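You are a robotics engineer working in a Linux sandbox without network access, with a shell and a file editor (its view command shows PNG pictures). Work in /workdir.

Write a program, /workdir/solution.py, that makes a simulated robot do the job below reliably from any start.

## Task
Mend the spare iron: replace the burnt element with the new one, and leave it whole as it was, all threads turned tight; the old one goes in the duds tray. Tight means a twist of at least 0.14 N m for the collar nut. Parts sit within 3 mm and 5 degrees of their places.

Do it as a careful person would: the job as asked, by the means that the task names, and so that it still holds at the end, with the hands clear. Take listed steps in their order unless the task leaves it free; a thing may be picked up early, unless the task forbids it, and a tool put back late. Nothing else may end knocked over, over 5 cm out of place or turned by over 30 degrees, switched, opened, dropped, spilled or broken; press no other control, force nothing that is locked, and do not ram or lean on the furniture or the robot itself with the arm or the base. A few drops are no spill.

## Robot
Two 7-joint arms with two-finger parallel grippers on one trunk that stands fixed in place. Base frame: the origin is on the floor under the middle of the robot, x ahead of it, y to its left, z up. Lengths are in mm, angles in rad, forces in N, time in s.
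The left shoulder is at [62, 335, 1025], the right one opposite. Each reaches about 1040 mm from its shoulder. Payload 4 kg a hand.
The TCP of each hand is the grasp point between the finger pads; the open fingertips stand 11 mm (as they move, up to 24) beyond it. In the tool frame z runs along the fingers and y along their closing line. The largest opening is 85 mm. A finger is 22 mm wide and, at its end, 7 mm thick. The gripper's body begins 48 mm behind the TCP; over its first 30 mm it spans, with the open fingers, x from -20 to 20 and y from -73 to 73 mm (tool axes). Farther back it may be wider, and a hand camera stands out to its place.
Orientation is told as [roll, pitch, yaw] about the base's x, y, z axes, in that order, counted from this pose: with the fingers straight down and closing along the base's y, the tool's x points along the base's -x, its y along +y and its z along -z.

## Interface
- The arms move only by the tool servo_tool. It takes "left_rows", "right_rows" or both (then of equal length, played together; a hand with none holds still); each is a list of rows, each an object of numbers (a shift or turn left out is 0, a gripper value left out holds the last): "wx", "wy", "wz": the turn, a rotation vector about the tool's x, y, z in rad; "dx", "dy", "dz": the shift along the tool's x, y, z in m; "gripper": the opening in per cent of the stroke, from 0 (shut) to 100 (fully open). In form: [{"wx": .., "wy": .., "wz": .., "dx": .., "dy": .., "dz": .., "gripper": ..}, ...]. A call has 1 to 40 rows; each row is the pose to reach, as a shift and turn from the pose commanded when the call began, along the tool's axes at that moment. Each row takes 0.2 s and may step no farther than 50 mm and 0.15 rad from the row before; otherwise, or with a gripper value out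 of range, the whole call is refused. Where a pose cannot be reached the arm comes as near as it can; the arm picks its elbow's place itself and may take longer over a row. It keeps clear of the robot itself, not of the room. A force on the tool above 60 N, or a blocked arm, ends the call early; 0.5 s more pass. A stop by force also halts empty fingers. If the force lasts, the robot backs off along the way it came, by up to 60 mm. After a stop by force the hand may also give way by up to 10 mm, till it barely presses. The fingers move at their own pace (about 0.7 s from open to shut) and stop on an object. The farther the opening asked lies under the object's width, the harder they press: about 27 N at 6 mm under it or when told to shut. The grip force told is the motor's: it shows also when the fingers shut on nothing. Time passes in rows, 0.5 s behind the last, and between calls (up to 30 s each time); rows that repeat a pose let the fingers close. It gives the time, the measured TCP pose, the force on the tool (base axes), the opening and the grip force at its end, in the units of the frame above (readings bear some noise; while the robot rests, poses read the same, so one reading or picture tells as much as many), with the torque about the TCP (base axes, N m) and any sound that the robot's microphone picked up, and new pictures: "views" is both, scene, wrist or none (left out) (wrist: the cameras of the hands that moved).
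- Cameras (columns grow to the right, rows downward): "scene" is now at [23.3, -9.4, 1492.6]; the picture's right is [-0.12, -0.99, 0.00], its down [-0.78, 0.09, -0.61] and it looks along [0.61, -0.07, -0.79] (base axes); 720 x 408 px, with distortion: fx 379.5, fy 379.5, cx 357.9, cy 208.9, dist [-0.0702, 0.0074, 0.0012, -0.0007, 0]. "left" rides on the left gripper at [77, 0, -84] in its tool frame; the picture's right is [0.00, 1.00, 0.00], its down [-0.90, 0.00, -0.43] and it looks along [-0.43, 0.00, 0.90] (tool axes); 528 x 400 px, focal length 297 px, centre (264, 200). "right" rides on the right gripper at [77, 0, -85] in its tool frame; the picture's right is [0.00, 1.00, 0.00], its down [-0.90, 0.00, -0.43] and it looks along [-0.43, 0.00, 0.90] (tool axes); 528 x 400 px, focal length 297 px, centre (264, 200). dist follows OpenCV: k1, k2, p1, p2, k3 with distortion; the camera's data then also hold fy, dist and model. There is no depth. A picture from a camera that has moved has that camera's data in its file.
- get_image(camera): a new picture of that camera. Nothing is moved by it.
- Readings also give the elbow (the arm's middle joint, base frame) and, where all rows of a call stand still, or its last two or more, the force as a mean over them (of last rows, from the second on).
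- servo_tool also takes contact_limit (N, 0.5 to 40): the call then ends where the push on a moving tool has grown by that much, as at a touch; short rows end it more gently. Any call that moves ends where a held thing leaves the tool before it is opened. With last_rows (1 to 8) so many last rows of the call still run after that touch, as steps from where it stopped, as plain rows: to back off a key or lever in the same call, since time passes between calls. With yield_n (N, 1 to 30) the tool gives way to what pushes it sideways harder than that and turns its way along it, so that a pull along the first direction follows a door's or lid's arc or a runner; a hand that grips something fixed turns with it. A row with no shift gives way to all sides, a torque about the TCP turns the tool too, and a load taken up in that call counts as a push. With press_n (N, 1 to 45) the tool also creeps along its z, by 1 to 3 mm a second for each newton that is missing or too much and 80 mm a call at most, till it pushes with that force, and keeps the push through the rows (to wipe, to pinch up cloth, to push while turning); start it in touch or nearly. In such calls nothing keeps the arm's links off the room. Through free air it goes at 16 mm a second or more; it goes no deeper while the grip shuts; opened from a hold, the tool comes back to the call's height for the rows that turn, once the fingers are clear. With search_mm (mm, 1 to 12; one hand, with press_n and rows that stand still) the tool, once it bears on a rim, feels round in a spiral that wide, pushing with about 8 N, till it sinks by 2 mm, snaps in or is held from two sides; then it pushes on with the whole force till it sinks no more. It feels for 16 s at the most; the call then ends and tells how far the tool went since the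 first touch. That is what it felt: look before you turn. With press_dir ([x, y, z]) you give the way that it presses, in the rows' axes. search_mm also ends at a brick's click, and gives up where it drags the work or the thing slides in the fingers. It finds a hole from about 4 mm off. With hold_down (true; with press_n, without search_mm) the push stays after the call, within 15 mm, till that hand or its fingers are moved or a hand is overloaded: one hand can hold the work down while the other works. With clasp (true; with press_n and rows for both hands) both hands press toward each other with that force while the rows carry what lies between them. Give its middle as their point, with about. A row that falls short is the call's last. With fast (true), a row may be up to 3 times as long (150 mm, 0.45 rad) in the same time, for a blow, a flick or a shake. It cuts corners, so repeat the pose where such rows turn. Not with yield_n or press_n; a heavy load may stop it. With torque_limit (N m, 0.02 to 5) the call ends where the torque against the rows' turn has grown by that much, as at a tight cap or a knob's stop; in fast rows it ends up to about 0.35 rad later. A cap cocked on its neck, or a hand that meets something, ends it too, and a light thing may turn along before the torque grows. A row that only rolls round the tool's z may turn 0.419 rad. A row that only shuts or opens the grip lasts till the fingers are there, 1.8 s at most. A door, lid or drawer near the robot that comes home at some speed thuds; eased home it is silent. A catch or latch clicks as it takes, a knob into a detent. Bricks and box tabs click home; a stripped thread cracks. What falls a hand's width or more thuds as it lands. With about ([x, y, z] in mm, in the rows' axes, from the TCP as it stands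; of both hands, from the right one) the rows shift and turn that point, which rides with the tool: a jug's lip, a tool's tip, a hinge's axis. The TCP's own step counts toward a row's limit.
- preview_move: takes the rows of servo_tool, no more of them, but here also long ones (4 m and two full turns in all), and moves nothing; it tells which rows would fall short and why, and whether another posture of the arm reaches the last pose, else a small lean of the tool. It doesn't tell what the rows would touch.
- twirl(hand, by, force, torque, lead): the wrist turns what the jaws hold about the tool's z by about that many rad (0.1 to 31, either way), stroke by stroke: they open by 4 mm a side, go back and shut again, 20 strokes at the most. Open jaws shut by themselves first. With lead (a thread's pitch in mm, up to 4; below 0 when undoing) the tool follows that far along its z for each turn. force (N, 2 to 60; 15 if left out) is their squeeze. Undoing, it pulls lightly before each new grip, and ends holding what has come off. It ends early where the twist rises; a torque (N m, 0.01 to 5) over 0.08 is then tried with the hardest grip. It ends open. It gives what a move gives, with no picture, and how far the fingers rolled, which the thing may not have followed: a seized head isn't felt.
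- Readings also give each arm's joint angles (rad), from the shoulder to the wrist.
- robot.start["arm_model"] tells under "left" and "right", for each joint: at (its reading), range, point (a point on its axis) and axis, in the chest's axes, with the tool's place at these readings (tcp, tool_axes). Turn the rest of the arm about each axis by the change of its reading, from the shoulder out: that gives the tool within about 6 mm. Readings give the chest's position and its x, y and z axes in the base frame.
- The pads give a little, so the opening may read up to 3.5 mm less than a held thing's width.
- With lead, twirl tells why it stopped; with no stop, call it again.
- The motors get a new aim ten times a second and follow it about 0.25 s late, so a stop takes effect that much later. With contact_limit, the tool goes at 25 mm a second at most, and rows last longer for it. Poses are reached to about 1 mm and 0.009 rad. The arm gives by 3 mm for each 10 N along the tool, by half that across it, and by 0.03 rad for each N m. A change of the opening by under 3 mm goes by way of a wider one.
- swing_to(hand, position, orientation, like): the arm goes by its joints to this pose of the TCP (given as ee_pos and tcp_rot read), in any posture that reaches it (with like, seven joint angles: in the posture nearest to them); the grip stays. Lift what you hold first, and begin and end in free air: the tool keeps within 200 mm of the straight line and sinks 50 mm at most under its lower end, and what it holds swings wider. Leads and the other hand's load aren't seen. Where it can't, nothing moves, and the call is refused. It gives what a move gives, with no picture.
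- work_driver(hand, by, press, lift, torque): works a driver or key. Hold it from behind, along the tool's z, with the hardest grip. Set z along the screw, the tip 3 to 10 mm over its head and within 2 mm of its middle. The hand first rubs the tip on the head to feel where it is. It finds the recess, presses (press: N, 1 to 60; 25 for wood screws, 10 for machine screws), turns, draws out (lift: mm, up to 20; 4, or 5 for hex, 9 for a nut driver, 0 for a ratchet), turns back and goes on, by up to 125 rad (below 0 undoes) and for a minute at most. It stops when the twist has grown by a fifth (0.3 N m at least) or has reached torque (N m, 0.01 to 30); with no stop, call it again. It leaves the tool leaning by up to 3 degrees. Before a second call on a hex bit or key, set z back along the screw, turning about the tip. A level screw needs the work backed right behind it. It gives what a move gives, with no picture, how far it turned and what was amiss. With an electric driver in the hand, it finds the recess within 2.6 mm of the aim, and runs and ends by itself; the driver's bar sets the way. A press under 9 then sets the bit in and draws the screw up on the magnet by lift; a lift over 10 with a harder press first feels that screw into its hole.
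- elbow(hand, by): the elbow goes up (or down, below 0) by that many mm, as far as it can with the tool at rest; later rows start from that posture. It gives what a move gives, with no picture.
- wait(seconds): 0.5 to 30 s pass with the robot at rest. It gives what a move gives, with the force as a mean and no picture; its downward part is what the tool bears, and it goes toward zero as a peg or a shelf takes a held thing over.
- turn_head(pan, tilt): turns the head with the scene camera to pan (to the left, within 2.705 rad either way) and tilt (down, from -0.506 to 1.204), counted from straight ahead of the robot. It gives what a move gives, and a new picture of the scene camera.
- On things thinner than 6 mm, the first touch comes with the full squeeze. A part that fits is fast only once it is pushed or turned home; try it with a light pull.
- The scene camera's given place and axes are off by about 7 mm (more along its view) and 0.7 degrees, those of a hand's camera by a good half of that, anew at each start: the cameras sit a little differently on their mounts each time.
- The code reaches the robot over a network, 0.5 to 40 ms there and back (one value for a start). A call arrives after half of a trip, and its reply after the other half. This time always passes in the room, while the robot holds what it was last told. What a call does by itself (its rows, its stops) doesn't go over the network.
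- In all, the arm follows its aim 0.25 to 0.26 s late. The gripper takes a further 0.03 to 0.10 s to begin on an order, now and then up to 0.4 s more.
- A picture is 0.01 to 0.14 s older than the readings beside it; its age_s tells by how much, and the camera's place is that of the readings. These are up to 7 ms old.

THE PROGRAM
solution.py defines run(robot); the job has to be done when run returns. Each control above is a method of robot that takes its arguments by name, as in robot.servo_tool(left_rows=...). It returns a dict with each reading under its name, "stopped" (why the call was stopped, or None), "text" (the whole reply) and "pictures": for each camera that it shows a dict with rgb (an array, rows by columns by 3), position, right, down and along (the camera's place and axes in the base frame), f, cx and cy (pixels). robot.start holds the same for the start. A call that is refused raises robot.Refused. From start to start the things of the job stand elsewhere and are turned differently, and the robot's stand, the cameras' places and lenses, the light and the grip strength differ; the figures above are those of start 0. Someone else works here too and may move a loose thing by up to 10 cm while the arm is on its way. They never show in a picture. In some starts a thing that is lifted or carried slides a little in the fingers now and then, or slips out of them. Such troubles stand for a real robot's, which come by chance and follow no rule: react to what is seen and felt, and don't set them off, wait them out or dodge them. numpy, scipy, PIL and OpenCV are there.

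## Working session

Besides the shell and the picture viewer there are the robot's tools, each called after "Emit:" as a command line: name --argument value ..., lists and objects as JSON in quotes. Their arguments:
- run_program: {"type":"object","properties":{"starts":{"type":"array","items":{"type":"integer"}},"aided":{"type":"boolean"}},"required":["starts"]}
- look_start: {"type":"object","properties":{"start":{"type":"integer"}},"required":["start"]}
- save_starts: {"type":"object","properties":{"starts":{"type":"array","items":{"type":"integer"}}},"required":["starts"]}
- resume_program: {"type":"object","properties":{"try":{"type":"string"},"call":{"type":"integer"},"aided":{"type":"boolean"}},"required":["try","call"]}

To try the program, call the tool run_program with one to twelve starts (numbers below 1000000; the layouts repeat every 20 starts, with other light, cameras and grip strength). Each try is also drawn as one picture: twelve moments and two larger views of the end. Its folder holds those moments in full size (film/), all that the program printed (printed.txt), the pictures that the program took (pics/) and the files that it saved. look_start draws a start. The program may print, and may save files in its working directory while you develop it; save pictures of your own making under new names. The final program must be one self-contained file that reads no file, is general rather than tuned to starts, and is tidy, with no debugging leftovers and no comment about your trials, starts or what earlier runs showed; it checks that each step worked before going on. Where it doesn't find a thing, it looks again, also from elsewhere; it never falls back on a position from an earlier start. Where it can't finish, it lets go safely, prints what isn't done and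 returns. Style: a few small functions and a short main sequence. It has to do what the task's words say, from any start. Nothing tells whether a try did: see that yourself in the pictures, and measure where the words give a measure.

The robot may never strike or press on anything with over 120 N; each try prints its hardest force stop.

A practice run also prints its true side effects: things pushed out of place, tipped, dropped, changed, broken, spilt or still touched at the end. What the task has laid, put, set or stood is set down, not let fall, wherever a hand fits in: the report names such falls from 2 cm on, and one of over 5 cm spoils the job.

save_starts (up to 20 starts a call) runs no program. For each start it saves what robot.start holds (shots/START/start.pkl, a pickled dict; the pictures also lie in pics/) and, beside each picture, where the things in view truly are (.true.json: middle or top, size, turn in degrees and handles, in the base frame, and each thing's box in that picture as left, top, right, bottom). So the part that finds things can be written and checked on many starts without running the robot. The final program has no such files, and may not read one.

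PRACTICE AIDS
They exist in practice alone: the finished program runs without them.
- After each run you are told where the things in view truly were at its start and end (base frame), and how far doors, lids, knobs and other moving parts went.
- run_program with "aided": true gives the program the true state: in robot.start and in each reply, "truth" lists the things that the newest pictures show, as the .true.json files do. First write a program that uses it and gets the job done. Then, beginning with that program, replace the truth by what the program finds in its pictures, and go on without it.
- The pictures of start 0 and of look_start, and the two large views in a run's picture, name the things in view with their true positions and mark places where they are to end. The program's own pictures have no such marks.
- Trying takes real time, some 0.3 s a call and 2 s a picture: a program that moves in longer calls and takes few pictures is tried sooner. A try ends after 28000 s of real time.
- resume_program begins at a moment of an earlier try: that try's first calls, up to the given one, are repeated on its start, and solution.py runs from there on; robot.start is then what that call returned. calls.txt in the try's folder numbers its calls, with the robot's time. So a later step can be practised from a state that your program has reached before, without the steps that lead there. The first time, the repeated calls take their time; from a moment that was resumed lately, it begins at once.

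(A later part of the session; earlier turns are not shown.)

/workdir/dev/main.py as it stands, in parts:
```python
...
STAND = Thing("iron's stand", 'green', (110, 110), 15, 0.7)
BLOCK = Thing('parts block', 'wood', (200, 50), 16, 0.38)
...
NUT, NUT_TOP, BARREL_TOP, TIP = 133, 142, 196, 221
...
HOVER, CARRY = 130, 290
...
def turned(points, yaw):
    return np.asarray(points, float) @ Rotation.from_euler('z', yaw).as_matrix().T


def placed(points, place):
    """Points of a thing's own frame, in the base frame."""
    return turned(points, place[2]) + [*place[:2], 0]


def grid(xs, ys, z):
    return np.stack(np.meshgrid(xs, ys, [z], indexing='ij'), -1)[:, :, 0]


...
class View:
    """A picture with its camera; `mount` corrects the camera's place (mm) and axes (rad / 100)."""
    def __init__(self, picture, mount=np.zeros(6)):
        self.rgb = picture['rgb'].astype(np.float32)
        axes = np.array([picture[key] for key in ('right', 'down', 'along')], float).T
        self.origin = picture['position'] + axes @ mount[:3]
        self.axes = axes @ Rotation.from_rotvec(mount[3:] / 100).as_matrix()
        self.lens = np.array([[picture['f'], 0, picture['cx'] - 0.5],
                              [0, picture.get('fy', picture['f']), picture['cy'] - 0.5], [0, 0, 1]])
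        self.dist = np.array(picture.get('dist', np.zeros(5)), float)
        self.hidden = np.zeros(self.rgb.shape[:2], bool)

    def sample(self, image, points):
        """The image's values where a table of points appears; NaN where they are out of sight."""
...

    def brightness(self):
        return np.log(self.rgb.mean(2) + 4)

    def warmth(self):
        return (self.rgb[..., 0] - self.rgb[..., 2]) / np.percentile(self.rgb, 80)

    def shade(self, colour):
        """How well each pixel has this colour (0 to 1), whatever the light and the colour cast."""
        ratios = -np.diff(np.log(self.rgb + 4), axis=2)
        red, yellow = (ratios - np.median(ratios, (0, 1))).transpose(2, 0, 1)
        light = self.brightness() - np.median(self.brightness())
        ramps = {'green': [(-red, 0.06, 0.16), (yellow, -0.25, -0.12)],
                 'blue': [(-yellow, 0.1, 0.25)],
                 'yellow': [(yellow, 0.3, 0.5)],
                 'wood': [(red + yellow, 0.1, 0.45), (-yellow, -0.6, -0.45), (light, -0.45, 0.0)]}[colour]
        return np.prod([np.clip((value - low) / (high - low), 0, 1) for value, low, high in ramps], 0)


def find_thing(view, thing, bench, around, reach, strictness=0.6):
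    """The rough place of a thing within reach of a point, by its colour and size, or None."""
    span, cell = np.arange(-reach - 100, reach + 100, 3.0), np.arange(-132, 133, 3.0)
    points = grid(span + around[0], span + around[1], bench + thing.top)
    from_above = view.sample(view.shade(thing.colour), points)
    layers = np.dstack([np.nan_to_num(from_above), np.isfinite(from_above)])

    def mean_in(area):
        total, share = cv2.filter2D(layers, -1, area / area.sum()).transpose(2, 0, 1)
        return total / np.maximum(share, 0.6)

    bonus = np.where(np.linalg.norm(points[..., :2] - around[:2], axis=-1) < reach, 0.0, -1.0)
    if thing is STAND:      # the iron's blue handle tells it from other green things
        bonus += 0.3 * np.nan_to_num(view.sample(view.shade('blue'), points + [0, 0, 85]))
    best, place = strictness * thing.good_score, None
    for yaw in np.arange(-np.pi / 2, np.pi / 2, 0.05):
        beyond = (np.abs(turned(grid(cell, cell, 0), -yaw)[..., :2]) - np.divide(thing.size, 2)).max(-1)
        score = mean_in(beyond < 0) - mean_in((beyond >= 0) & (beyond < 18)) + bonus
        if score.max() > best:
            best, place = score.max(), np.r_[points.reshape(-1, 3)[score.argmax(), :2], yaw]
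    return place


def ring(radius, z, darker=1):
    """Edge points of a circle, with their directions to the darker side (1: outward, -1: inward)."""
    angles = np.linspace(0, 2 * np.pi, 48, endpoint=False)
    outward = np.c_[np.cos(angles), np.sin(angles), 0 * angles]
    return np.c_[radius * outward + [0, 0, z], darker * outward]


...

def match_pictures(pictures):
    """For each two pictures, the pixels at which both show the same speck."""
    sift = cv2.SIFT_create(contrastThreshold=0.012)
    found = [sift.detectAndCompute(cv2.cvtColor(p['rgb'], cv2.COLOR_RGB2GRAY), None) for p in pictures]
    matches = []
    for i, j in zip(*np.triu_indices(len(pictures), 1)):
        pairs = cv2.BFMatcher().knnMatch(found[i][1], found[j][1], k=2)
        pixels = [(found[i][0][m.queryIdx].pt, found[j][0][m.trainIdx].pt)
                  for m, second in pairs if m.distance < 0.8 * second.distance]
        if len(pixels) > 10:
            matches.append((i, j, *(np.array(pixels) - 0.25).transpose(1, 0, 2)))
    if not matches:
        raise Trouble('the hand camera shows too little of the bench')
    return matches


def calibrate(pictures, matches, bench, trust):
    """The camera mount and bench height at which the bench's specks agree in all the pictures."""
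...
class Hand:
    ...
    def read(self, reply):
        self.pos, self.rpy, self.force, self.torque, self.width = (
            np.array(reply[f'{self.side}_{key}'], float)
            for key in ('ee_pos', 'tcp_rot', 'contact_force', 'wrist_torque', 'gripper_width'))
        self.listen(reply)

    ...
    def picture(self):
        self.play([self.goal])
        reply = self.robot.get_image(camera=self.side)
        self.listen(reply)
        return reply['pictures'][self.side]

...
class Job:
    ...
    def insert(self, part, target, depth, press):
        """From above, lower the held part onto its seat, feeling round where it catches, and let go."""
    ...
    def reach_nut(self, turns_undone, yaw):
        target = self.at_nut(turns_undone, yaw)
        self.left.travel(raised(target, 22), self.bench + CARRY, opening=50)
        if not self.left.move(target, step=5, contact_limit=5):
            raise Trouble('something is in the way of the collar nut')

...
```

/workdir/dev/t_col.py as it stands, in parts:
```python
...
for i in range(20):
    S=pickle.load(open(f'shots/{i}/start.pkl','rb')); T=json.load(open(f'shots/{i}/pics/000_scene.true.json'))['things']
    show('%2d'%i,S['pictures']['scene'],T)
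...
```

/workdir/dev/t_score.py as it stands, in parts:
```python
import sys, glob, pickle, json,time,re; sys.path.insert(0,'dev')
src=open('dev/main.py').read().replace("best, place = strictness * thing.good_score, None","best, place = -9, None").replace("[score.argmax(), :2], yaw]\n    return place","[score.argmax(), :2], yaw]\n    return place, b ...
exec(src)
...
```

View /tmp/m.png

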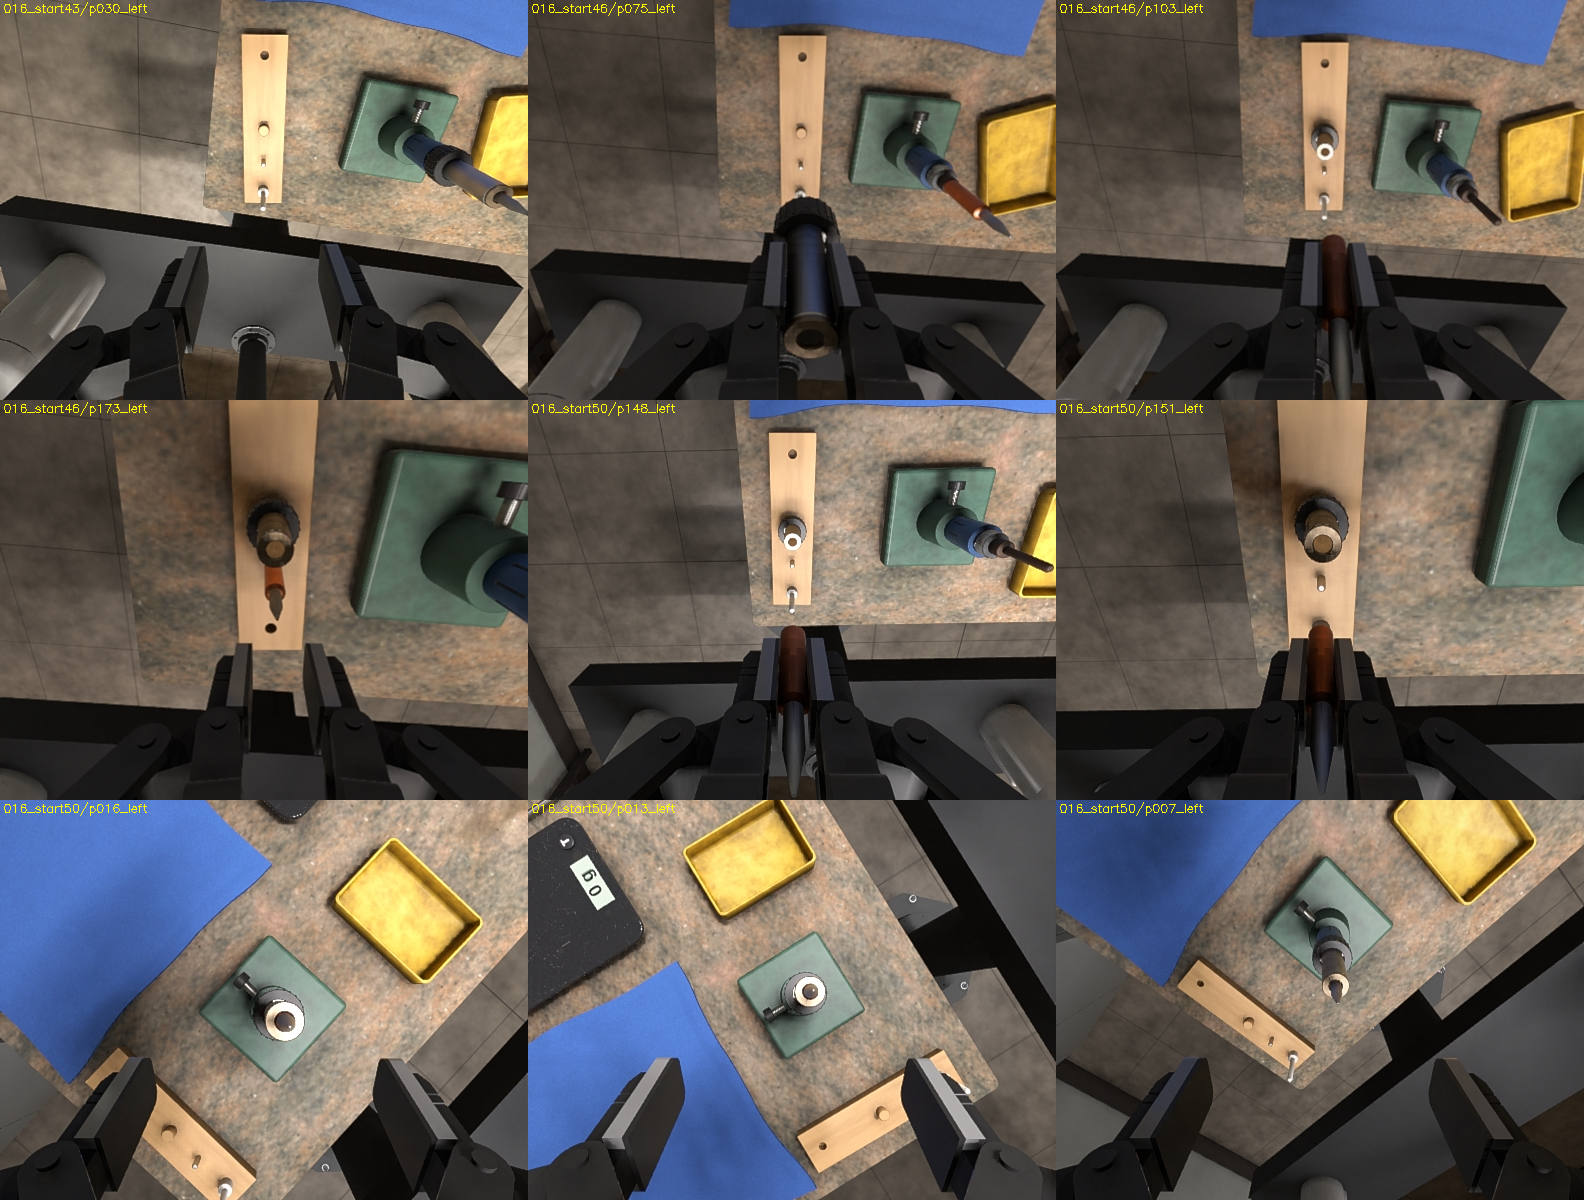

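```bash
cd /workdir; for s in 41 42 45 47 48 49 51; do echo "== $s"; grep -v -e 'fit \[' -e twist -e look_round -e approach -e survey -e touch_tip runs/016_start$s/log.txt | sed 's/stopped in row [0-9]* ([a-z]* hand): the force on the tool changed by as much as was asked/T/; s/t=[0-9.]* //; s/^\[[0-9]*\] //; s/ w [0-9.]*//' | grep -v -e '-> None' | awk '{printf "%s; ", $0} /insert|take|measure/{print ""}' | sed -E 's/\[ ?-?[0-9.]+ +-?[0-9.]+ +([0-9]{3,4}\.[0-9 ]?)\]/\1/g' | cut -c1-420 | grep -v '^take'; echo; done
```

```text
== 41
l 952.8 T; measure_iron -> True [450.3   -5.23  -1.57] 779.79 [ 0.34 -0.15 -2.98 -0.32 -0.65 -0.46]; 
l 842.2 T; l 842.2 T; insert barrel -> True; 
l 1015.8 heard: pop; take bit -> True 12.0 85.4; 
l 831.7 T; l 831.7 T; insert bit -> True; 
r 961.4 heard: snap; r 975.6 heard: pop; take element -> True 27.9 6.5; 
r 816.2 T; take element -> True 6.6 22.7; 
l 963.9 T; l 955.3 went: [-0.6, 0.4, -0.8] | heard: snap | sank; l 955.3 T; l 955.3 T; insert element -> True; 
l 998.7 heard: pop; l 963.  heard: snap | T; l 963.  T; insert bit -> True; 
l 960.1 T; l 960.1 T; insert barrel -> True; 
l [ 4.495e+02 -1.000e-01  9.245e+02] stopped in row 17 (left hand): the torque grew by the amount asked; cinch -> True; run_nut_down -> True; l 953.1 T; 

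== 42
l 952.9 T; measure_iron -> True [500.05  -5.27  -1.57] 779.89 [-4.51 -1.65  6.49  0.65 -0.96 -0.26]; 
l 840.5 T; l 840.6 T; insert barrel -> True; 
l 963.  heard: pop; take bit -> True 11.9 85.1; 
l 832.8 T; l 832.8 T; insert bit -> True; 
r 816.7 T; take element -> True 6.3 22.1; 
l 962.6 T; l 954.2 went: [-0.1, 0.3, -8.4] | heard: snap | sank; l 954.2 T; l 954.2 T; insert element -> True; 
l 997.4 heard: pop; l 962.1 T; l 962.1 T; insert bit -> True; 
l 952.7 heard: snap | T; take barrel -> True 17.5 22.1; 
l 962.2 T; l 961.7 went: [-1.6, -0.3, 0.1] | heard: pop; l 961.6 T; insert barrel -> True; 
l 952.8 heard: snap | T; l 925.3 stopped in row 16 (left hand): the torque grew by the amount asked; cinch -> True; run_nut_down -> True; l 952.8 T; 

== 45
l 952.8 T; measure_iron -> True [500.1  -54.8   -1.57] 779.81 [ 0.69 10.45 -4.07  0.07 -0.17 -0.54]; 
l 974.5 heard: pop; take barrel -> True 17.6 85.2; 
l 842.1 T; l 842.1 T; insert barrel -> True; 
l 831.9 T; l 831.9 T; insert bit -> True; 
r 960.3 heard: snap; r 975.9 heard: pop; take element -> True 28.0 6.5; 
r 815.1 T; take element -> True 6.3 22.7; 
l 954.5 heard: snap | T; insert element -> True; 
l 999.7 heard: pop; l 963.8 T; l 963.8 heard: snap | T; insert bit -> True; 
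l 960.1 T; l 960.  T; insert barrel -> True; 
l 923.7 stopped in row 17 (left hand): the torque grew by the amount asked; cinch -> True; run_nut_down -> True; l 953.  T; 

== 47
l 953.  T; measure_iron -> True [500.23  -5.    -1.57] 780.01 [ 3.75 -0.56 -0.94  0.47 -0.05  0.48]; 
l 842.7 T; l 842.4 T; insert barrel -> True; 
l 962.  heard: pop; take bit -> True 11.5 85.0; 
l 832.2 T; l 832.2 T; insert bit -> True; 
r 958.5 heard: snap; r 974.  heard: pop; take element -> True 27.6 6.3; 
r 815.1 T; take element -> True 6.4 21.9; 
l 957.4 heard: snap | T; l 957.4 went: [-0.3, 0.2, 0.0] | sank; l 957.4 T; l 957.3 went: [0.4, -0.1, 0.0] | sank; l 957.3 T; l 957.3 went: [-0.5, 0.3, 0.0] | sank; l 957.3 T; l 957.3 went: [0.4, -0.2, 0.0] | sank; l 957.3 T; l 957.3 went: [0.0, 0.1, 0.0]; l 976.8 heard: pop; insert element -> False; 
l 957.  heard: snap | T; l 957.  T; insert element -> True; 
l 998.5 heard: pop; l 963.6 heard: snap | T; l 963.5 heard: pop | T; insert bit -> True; 
l 952.8 heard: snap | T; take barrel -> True 17.3 21.9; 
l 1017.3 T; l 972.3 went: [0.1, -0.2, -4.2] | heard: pop | sank; l 972.2 T; l 960.7 went: [-2.6, -0.8, -11.3] | sank; l 960.6 T; l 960.7 T; insert barrel -> True; 
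l 953.  heard: snap | T; l 925.1 stopped in row 17 (left hand): the torque grew by the amount asked; cinch -> True; run_nut_down -> True; l 952.9 T; 

== 48
l 952.9 T; measure_iron -> True [550.    44.92  -1.57] 779.9 [ 0.36  1.45 -2.71 -0.3  -0.01  0.3 ]; 
l 930.2 heard: pop; take barrel -> True 17.6 85.3; 
l 841.9 T; l 841.9 T; insert barrel -> True; 
l 832.  T; l 832.  T; insert bit -> True; 
r 813.7 T; take element -> True 6.5 22.6; 
l 954.9 T; l 953.7 heard: snap; insert element -> True; 
l 988.1 heard: pop; l 961.7 heard: snap | T; insert bit -> True; 
l 960.  T; insert barrel -> True; 
l 924.7 stopped in row 17 (left hand): the torque grew by the amount asked; cinch -> False; l 925.4 stopped in row 2 (left hand): the torque grew by the amount asked; cinch -> True; run_nut_down -> True; l 952.8 T; 

== 49
measure_iron -> False [495.77  -8.18  -1.57] 779.29 [-3.15 -0.15  0.3  -0.61  0.63  0.2 ]; 
l 952.7 T; measure_iron -> False [506.14  -4.02  -1.57] 779.7 [-3.33 -0.2  -0.09 -0.68  0.63  0.14]; 
l 952.9 T; measure_iron -> True [500.18  -4.94  -1.57] 779.9 [-3.27  0.33 -1.27 -0.56  0.68 -0.15]; 
l 841.1 T; l 841.2 T; insert barrel -> True; 
l 1017.8 heard: pop; take bit -> True 11.7 85.2; 
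l 832.4 T; l 832.4 T; insert bit -> True; 
r 957.8 heard: snap; r 972.3 heard: pop; take element -> True 27.6 6.3; 
r 814.  T; take element -> True 6.5 21.8; 
l 954.2 T; l 953.  heard: snap; insert element -> True; 
l 997.9 heard: pop; l 962.7 heard: snap | T; l 962.7 T; insert bit -> True; 
l 960.1 T; l 960.3 T; insert barrel -> True; 
l [ 4.981e+02 -4.000e-01  9.253e+02] stopped in row 16 (left hand): the torque grew by the amount asked; cinch -> True; run_nut_down -> True; l 953.  T; 

== 51
l 952.8 T; measure_iron -> True [549.85  94.95  -1.57] 779.8 [-0.42  1.    0.01  0.73 -0.27  0.08]; 
l 1066.3 heard: pop; take barrel -> True 17.5 85.1; 
l 841.3 T; l 841.3 T; insert barrel -> True; 
l 832.7 T; l 832.7 T; insert bit -> True; 
r 961.9 heard: snap; r 977.2 heard: pop; take element -> True 27.4 6.3; 
r 816.6 T; take element -> True 6.4 22.3; 
l 960.7 T; l 955.9 went: [0.2, 0.5, -0.8] | heard: snap | sank; l 955.9 T; l 955.9 T; insert element -> True; 
l 987.7 heard: pop; l 960.7 T; l 960.7 heard: snap; l 960.6 heard: pop; insert bit -> True; 
l 953.1 heard: snap | T; take barrel -> True 17.3 22.3; 
l 969.9 T; l 959.  went: [-1.4, -0.7, -0.1] | heard: pop; insert barrel -> True; 
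l 952.8 T; l 952.7 heard: snap | T; l 924.7 stopped in row 17 (left hand): the torque grew by the amount asked; cinch -> True; run_nut_down -> True; l 952.9 heard: pop | T; l 953.  heard: snap | T; 
```

```bash
cd /workdir
cat > dev/t_wood.py <<'E'
import sys, glob, pickle, json,time,re; sys.path.insert(0,'dev')
src=open('dev/main.py').read().replace("best, place = strictness * thing.good_score, None","best, place = -9, None").replace("[score.argmax(), :2], yaw]\n    return place","[score.argmax(), :2], yaw]\n    return place, best").replace("    best, place = -9","    if AVOID is not None: bonus[np.linalg.norm(points[..., :2]-AVOID,axis=-1)<130]=-9\n    best, place = -9").replace("np.arange(-np.pi / 2, np.pi / 2, 0.05)","np.arange(-np.pi / 2, np.pi / 2, 0.1)")
exec(src)
np.set_printoptions(linewidth=250,suppress=True,formatter={'float':lambda x:'%4.2f'%x})
old=View.shade
def lin(lo,hi):
    def f(s,c):
        R,G,B=(s.rgb+4).transpose(2,0,1)
        w=(R-np.median(R/B)*B)/np.percentile(s.rgb,80)
        y=np.log(G/B); y-=np.median(y)
        return np.clip((w-lo)/(hi-lo),0,1)*np.clip((0.6-y)/0.15,0,1)
    return f
def logv(lo,hi):
    def f(s,c):
        R,G,B=(s.rgb+4).transpose(2,0,1)
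        w=np.log(R/B); w-=np.median(w); y=np.log(G/B); y-=np.median(y); l=s.brightness()-np.median(s.brightness())
        return np.clip((w-lo)/(hi-lo),0,1)*np.clip((0.6-y)/0.15,0,1)*np.clip((l+.45)/.45,0,1)
    return f
V={'old':old,'lin.1-.4':lin(.1,.4),'lin.15-.5':lin(.15,.5),'log.05-.3':logv(.05,.3)}
def both(v,around,reach):
    global AVOID
    out=[]
    for f in V.values():
        View.shade=f
        AVOID=None; p,s=find_thing(v,BLOCK,780,around,reach); AVOID=p[:2]; _,s2=find_thing(v,BLOCK,780,around,reach)
        out+=[s,s2]
    return np.array(out)
print(list(V))
if sys.argv[1]=='h':
  for d in sorted(glob.glob('runs/01[46]_*')):
    R=[]
    for f in sorted(glob.glob(d+'/p*_left.pkl'))[6:]:
        P=pickle.load(open(f,'rb'))['P']
        if abs(P['position'][2]-1154)>5 or P['along'][2]<-.95 or P['along'][0]>-.38: continue
        v=View(P); v.hidden[235:]=True; v.hidden[178:,225:303]=True
        a=P['position'][:2]+77*P['along'][:2]/np.linalg.norm(P['along'][:2])
        R.append(both(v,a,130))
    R=np.array(R); print(d[-2:],len(R),R[:,::2].min(0),R[:,1::2].max(0))
else:
  R=[]
  for i in range(0,40,2):
    S=pickle.load(open(f'shots/{i}/start.pkl','rb')); T={t['name']:t for t in json.load(open(f'shots/{i}/pics/000_scene.true.json'))['things']}
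    R.append(both(View(S['pictures']['scene']),np.array(T['collar nut']['centre'][:2]),350))
  R=np.array(R); print('scene',R[:,::2].min(0),R[:,1::2].max(0),(R[:,::2]-R[:,1::2]).min(0))
E
python dev/t_wood.py s > /tmp/s.txt & python dev/t_wood.py h; wait; cat /tmp/s.txt
```

```text
['old', 'lin.1-.4', 'lin.15-.5', 'log.05-.3']
t0 10 [0.37 0.69 0.60 0.56] [0.19 0.35 0.37 0.29]
t4 6 [0.38 0.69 0.62 0.55] [0.19 0.35 0.41 0.27]
41 6 [0.35 0.67 0.53 0.55] [0.17 0.42 0.37 0.31]
42 6 [0.33 0.67 0.52 0.52] [0.18 0.40 0.34 0.27]
43 5 [0.13 0.24 0.16 0.23] [0.05 0.31 0.10 0.20]
45 6 [0.35 0.73 0.62 0.56] [0.05 0.15 0.11 0.09]
46 6 [0.36 0.67 0.60 0.53] [0.21 0.36 0.38 0.28]
47 6 [0.34 0.68 0.58 0.52] [0.19 0.40 0.39 0.29]
48 7 [0.27 0.59 0.41 0.48] [0.06 0.14 0.10 0.11]
49 6 [0.43 0.72 0.67 0.60] [0.22 0.34 0.43 0.29]
50 5 [0.32 0.67 0.52 0.51] [0.16 0.33 0.29 0.24]
51 6 [0.37 0.69 0.59 0.58] [0.20 0.39 0.40 0.31]
['old', 'lin.1-.4', 'lin.15-.5', 'log.05-.3']
scene [0.46 0.51 0.65 0.37] [0.27 0.30 0.22 0.43] [0.19 0.21 0.44 0.00]
```

```bash
cd /workdir; python - <<'E'
import pickle,numpy as np,cv2,sys
sys.path.insert(0,'dev')
from main import *
rows=[]
for f in ['runs/016_start43/p030_left.pkl','runs/016_start46/p103_left.pkl','runs/016_start48/p030_left.pkl']:
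    P=pickle.load(open(f,'rb'))['P']; I=P['rgb'].astype(float)
    print(f,'wood',I[75:115,252:276].mean((0,1)).round(),I[75:115,252:276].std((0,1)).round(),'bench',I[75:115,222:238].mean((0,1)).round(),'floor',I[75:115,100:150].mean((0,1)).round(),'median',np.median(I,(0,1)),np.median((I[...,0]+4)/(I[...,2]+4)).round(2),np.percentile(I,80))
    v=View(P); R,G,B=(v.rgb+4).transpose(2,0,1); w=(R-np.median(R/B)*B)/np.percentile(v.rgb,80)
    rows.append(np.hstack([v.shade('wood'),np.clip(w*2,0,1),np.clip(v.warmth()*1.2,0,1)])[:260])
cv2.imwrite('/tmp/m.png',(np.vstack(rows)*255).astype(np.uint8))
E
```

```text
runs/016_start43/p030_left.pkl wood [255. 231. 173.] [1. 5. 5.] bench [176. 150. 123.] floor [100.  90.  77.] median [103. 100.  89.] 1.26 147.0
runs/016_start46/p103_left.pkl wood [216. 172. 129.] [13. 10.  7.] bench [132. 111.  92.] floor [61. 54. 47.] median [78. 75. 67.] 1.26 114.0Traceback (most recent call last):
  File "<stdin>", line 6, in <module>
FileNotFoundError: [Errno 2] No such file or directory: 'runs/016_start48/p030_left.pkl'
```

View /tmp/m.png

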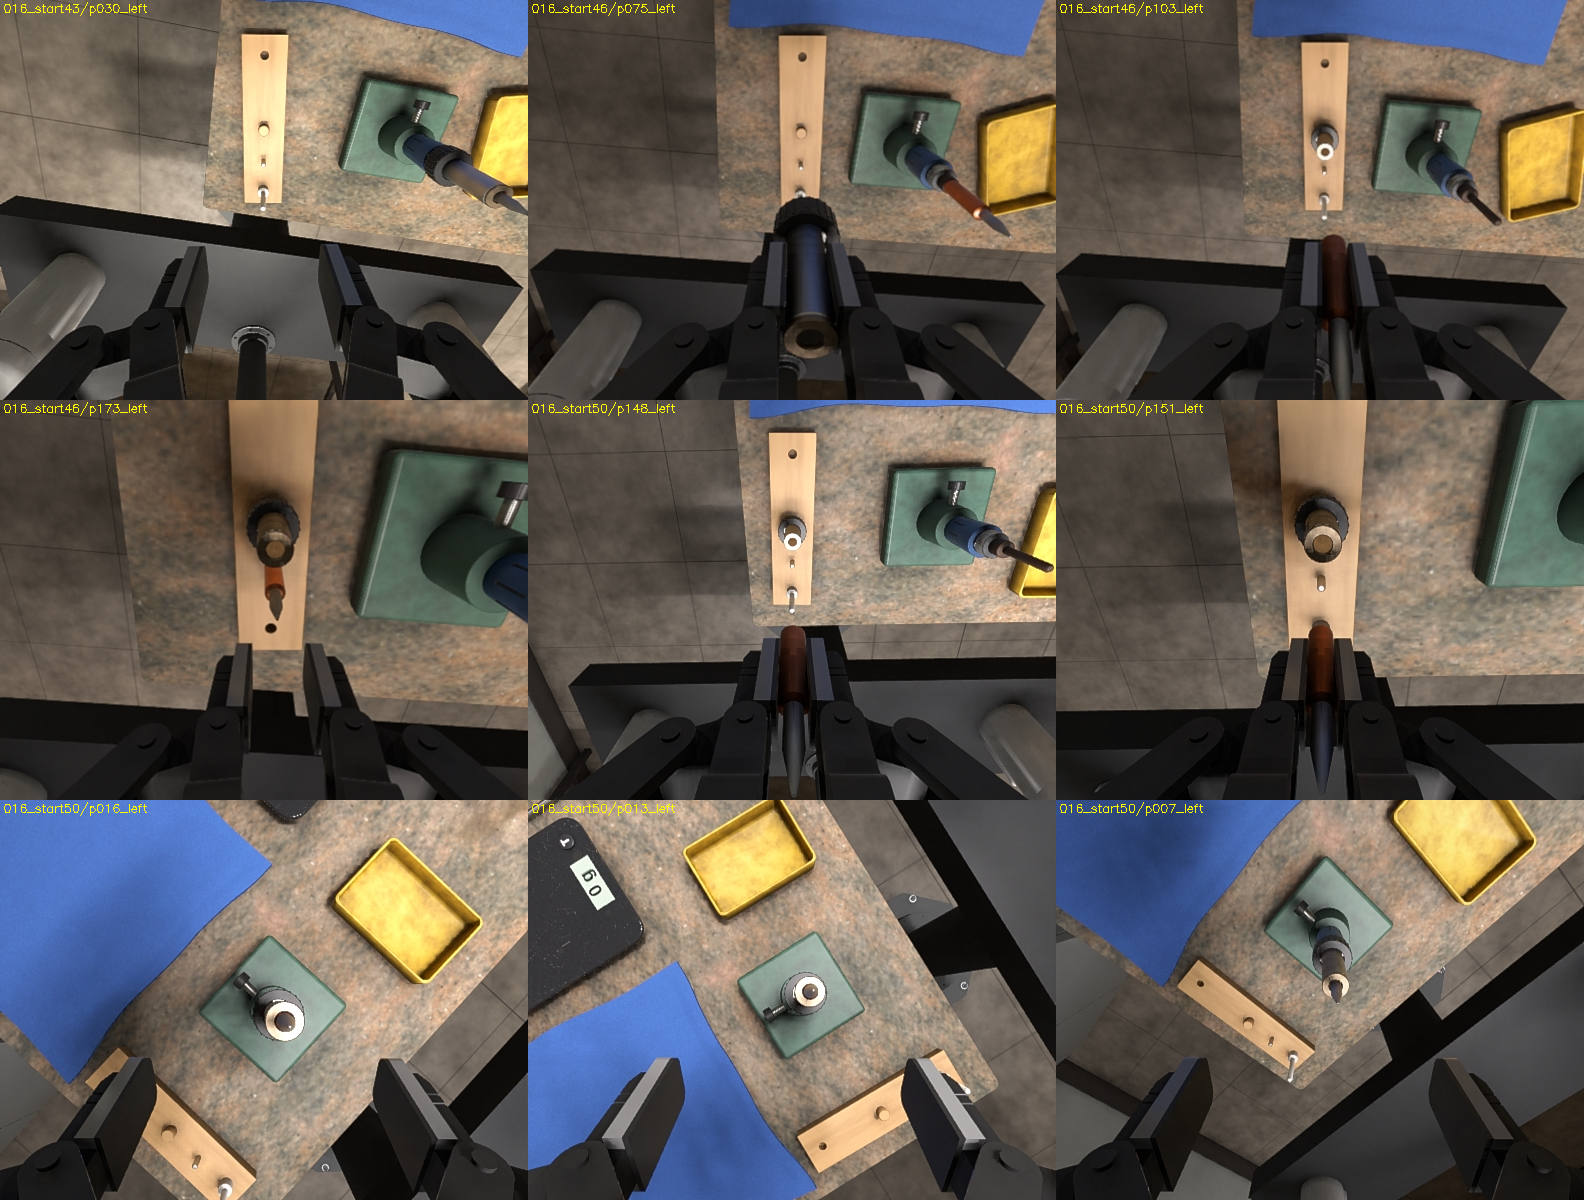

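```bash
cd /workdir; python - <<'E'
s=open('dev/main.py').read()
def rep(a,b,cnt=1):
    global s
    assert s.count(a)>=1,a
    s=s.replace(a,b)
rep('''        self.rgb = picture['rgb'].astype(np.float32)
''','''        self.rgb = picture['rgb'].astype(np.float32) + 4
        glare = self.rgb[..., 0] > 254      # there red is clipped: guess it from green
        self.rgb[glare, 0] = np.maximum(self.rgb[glare, 0], 1.27 * self.rgb[glare, 1])
''')
a=s.index("    def brightness(self):"); b=s.index("def find_thing(")
s=s[:a]+'''    def brightness(self):
        return np.log(self.rgb.mean(2))

    def warmth(self):
        red, blue = self.rgb[..., 0], self.rgb[..., 2]
        return (red - np.median(red / blue) * blue) / np.percentile(self.rgb, 80)

    def shade(self, colour):
        """How well each pixel has this colour (0 to 1), whatever the light and the colour cast."""
        ratios = -np.diff(np.log(self.rgb), axis=2)
        red, yellow = (ratios - np.median(ratios, (0, 1))).transpose(2, 0, 1)
        ramps = {'green': [(-red, 0.04, 0.14), (yellow, -0.25, -0.12)],
                 'blue': [(-yellow, 0.1, 0.25)],
                 'yellow': [(yellow, 0.3, 0.5)],
                 'wood': [(self.warmth(), 0.13, 0.45), (-yellow, -0.5, -0.38)]}[colour]
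        return np.prod([np.clip((value - low) / (high - low), 0, 1) for value, low, high in ramps], 0)


'''+s[b:]
a=s.index("def ring("); b=s.index("def match_pictures(")
s=s[:a]+'''def ring(radius, centre, darker=1):
    """Edge points of a circle, each with the direction to its darker side (1: outward, -1: inward)."""
    angles = np.linspace(0, 2 * np.pi, 48, endpoint=False)
    outward = np.c_[np.cos(angles), np.sin(angles), 0 * angles]
    return np.c_[centre + radius * outward, darker * outward]


def rectangle(size, z):
    """Edge points of a rectangle, each with its outward direction."""
    edges = []
    for side in range(4):
        out, half = size[side % 2] / 2, size[1 - side % 2] / 2
        edges += [turned([[out, offset, z], [1, 0, 0]], side * np.pi / 2).ravel()
                  for offset in np.arange(3 - half, half - 2.9, 2.0)]
    return np.array(edges)


def seek_outline(views, image, outline, around, reach, turns=(0,)):
    """Of all places within reach, the one at which most of the outline lies on edges."""
    span = np.arange(-reach, reach + 1.0)
    shifts, images, tried = grid(span, span, 0).reshape(-1, 1, 3), [image(view) for view in views], []
    for yaw in around[2] + np.array(turns):
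        points = placed(outline[:, :3], [*around[:2], yaw]) + shifts
        across = 1.3 * turned(outline[:, 3:], yaw)
        falls = np.hstack([view.sample(values, points - across) - view.sample(values, points + across)
                           for view, values in zip(views, images)])
        score = np.nansum(np.tanh(falls / 0.25), 1)
        tried.append((score.max(), *(around[:2] + shifts[score.argmax(), 0, :2]), yaw))
    return np.array(max(tried)[1:])


def fit_outline(views, image, outline, place, slack=1.0):
    """Draw an outline onto the edges next to it; gives its place and which of its points lie on one."""
    for reach in slack * np.array([3.0, 2.0, 1.5]):
        arms, normals = turned(outline[:, :3], place[2]), turned(outline[:, 3:], place[2])
        steps = np.arange(-reach - 2, reach + 2.01, 0.1)
        probes = placed(outline[:, :3], place)[:, None] + steps[:, None] * normals[:, None]
        profiles = np.vstack([view.sample(image(view), probes) for view in views])
        falls = -12.5 * gaussian_filter1d(profiles, 5, axis=1, order=1)[:, 20:-20]
        offsets, sharp = steps[20:-20][falls.argmax(1)], falls.max(1) > 0.06
        slopes = np.tile(np.c_[normals[:, :2], np.cross(arms, normals)[:, 2] / 100], (len(views), 1))
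        shift = least_squares(lambda s: np.r_[(slopes @ s - offsets)[sharp], 0.1 * s], np.zeros(3),
                              loss='cauchy', f_scale=reach / 6).x
        place = place + shift * [1, 1, 0.01]
    return place, sharp & (np.abs(slopes @ shift - offsets) < slack)


'''+s[b:]
open('dev/main.py','w').write(s)
E
cat > dev/t_v2.py <<'E'
import sys, glob, pickle, json,time,re; sys.path.insert(0,'dev')
src=open('dev/main.py').read().replace("best, place = strictness * thing.good_score, None","best, place = -9, None").replace("[score.argmax(), :2], yaw]\n    return place","[score.argmax(), :2], yaw]\n    return place, best").replace("    best, place = -9","    if AVOID is not None: bonus[np.linalg.norm(points[..., :2]-AVOID,axis=-1)<130]=-9\n    best, place = -9")
exec(src); AVOID=None
np.set_printoptions(linewidth=250,suppress=True,formatter={'float':lambda x:'%5.1f'%x})
for d in sorted(glob.glob('runs/01[46]_*'))[int(sys.argv[1])::2]:
    F=sorted(glob.glob(d+'/p*_left.pkl')); P=[pickle.load(open(f,'rb'))['P'] for f in F]
    m,h=calibrate(P[1:6],match_pictures(P[1:6]),780.,2000)
    V=[View(p,m) for p in P[2:5]]; t=time.time()
    rough,s=find_thing(V[1],STAND,h,P[3]['position'],30)
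    rings=np.vstack([ring(8.5,[0,0,h+BARREL_TOP]),ring(4.4,[0,0,h+BARREL_TOP],-1),ring(15.2,[0,0,h+NUT_TOP],-1)])
    a=seek_outline(V,View.brightness,rings,np.r_[P[3]['position'][:2],0],25); p,e=fit_outline(V,View.brightness,rings,a)
    print(d[-2:],'iron: camera',P[3]['position'][:2]-p[:2],'rough',rough[:2]-p[:2],'%.2f'%s,'fit',p[:2],'%.2f'%e.mean(),round(time.time()-t,1))
    out=''
    for f,p in list(zip(F,P))[6:]:
        if abs(p['position'][2]-1154)>5 or p['along'][2]<-.95 or p['along'][0]>-.38: continue
        v=View(p,m); v.hidden[235:]=True; v.hidden[178:,225:303]=True
        a=p['position'][:2]+77*p['along'][:2]/np.linalg.norm(p['along'][:2])
        AVOID=None; r,s=find_thing(v,BLOCK,780,a,130); AVOID=r[:2]; _,s2=find_thing(v,BLOCK,780,a,130); AVOID=None
        O=np.vstack([rectangle(BLOCK.size,h+16),ring(4.3,[80,0,h+16],-1)]); t=time.time()
        q=seek_outline([v],View.warmth,O,r,18,np.arange(-3,4)*0.012); q,e=fit_outline([v],View.warmth,O,q)
        ends=np.abs(O[:-48,3])>.5
        out+=f'   {s:.2f}/{s2:.2f} {q[:2]} r{(r-q)[0]:.0f} e{e[:-48][ends].sum()} s{e[:-48][~ends].sum()} h{e[-48:].sum()}\n'
    print(''.join(out.splitlines(True)[:3]),end='')
E
python dev/t_v2.py 0 > /tmp/s.txt & python dev/t_v2.py 1; wait; cat /tmp/s.txt
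```

```text
t4 iron: camera [  9.4   6.9] rough [ -3.6  -0.1] 1.05 fit [500.1  44.8] 0.77 0.5
   0.86/0.09 [499.3 202.5] r-2 e23 s90 h16
   0.87/0.37 [499.3 200.4] r0 e23 s64 h15
   0.71/0.09 [499.2 199.9] r-0 e23 s83 h17
42 iron: camera [  3.6  -5.0] rough [ -0.4   3.0] 1.02 fit [500.1  -5.3] 0.79 0.5
   0.77/0.04 [494.7 148.9] r-2 e23 s114 h22
   0.77/0.05 [494.6 149.0] r0 e23 s124 h23
   0.63/0.05 [494.6 149.1] r-1 e23 s90 h21
45 iron: camera [ 11.4  -2.7] rough [  1.4  -3.7] 0.86 fit [500.1 -54.8] 0.78 0.5
   0.84/0.18 [494.7  60.8] r-0 e23 s131 h25
   0.85/0.37 [494.5  57.8] r0 e23 s149 h22
   0.69/0.42 [494.8  58.0] r-2 e23 s150 h21
47 iron: camera [ 13.2   5.4] rough [ -5.8  -1.6] 0.92 fit [500.2  -5.0] 0.73 0.5
   0.79/0.05 [477.3 141.0] r2 e22 s104 h21
   0.79/0.05 [477.5 141.3] r1 e23 s74 h21
   0.65/0.43 [476.5 139.9] r-2 e22 s82 h24
49 iron: camera [ 11.5  -0.8] rough [ -4.5   1.2] 1.00 fit [500.0  -5.2] 0.73 0.5
   0.88/0.16 [480.2 134.7] r-2 e23 s144 h35
   0.88/0.38 [480.3 137.2] r-2 e22 s120 h26
   0.74/0.40 [479.7 134.6] r-0 e23 s128 h24
51 iron: camera [  4.4 -15.7] rough [-14.6   7.3] 0.43 fit [609.1  79.1] 0.24 0.5
   0.84/0.38 [526.4 251.8] r-1 e23 s118 h25
   0.87/0.07 [526.2 251.6] r-1 e23 s110 h22
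   0.73/0.08 [526.3 251.7] r-1 e23 s101 h23
t0 iron: camera [  6.1  -5.0] rough [ -0.9   0.0] 1.03 fit [549.8  -5.0] 0.81 0.8
   0.86/0.14 [525.0 116.9] r-1 e23 s91 h20
   0.86/0.32 [524.9 114.9] r-0 e22 s88 h21
   0.84/0.37 [525.1 115.5] r-2 e23 s63 h18
41 iron: camera [  9.6  -0.6] rough [ -3.4   1.4] 1.03 fit [450.3  -5.2] 0.80 0.5
   0.88/0.37 [423.9 100.2] r-0 e5 s134 h41
   0.81/0.10 [425.2 101.2] r0 e23 s89 h24
   0.67/0.09 [425.4 101.1] r-0 e23 s93 h26
43 iron: camera [  6.7  -1.9] rough [ -3.3   6.1] 0.94 fit [400.2 -105.1] 0.75 0.5
   0.89/0.09 [377.4  53.1] r-1 e11 s118 h21
   0.89/0.11 [377.4  52.4] r2 e23 s114 h31
   0.90/0.11 [379.2  52.7] r-0 e18 s117 h27
46 iron: camera [  1.8  -3.0] rough [ -2.2   2.0] 0.80 fit [449.7 -105.2] 0.70 0.5
   0.86/0.19 [456.7  14.4] r1 e23 s87 h17
   0.87/0.38 [456.4  15.4] r-2 e23 s79 h19
   0.70/0.40 [459.1  14.8] r-1 e23 s81 h17
48 iron: camera [  9.6   0.3] rough [ -0.4  -0.7] 0.98 fit [550.1  45.0] 0.69 0.5
   0.68/0.12 [530.2 157.6] r-2 e23 s151 h20
   0.61/0.27 [529.9 154.5] r-2 e23 s113 h19
   0.63/0.07 [529.7 157.4] r-0 e23 s113 h19
50 iron: camera [ 11.8  -0.6] rough [ -7.2   1.4] 0.82 fit [450.3 -105.1] 0.74 0.4
   0.90/0.39 [443.0  60.6] r-2 e18 s132 h21
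   0.80/0.07 [443.3  61.7] r-2 e23 s145 h24
   0.73/0.12 [442.9  60.8] r-1 e23 s134 h22
```

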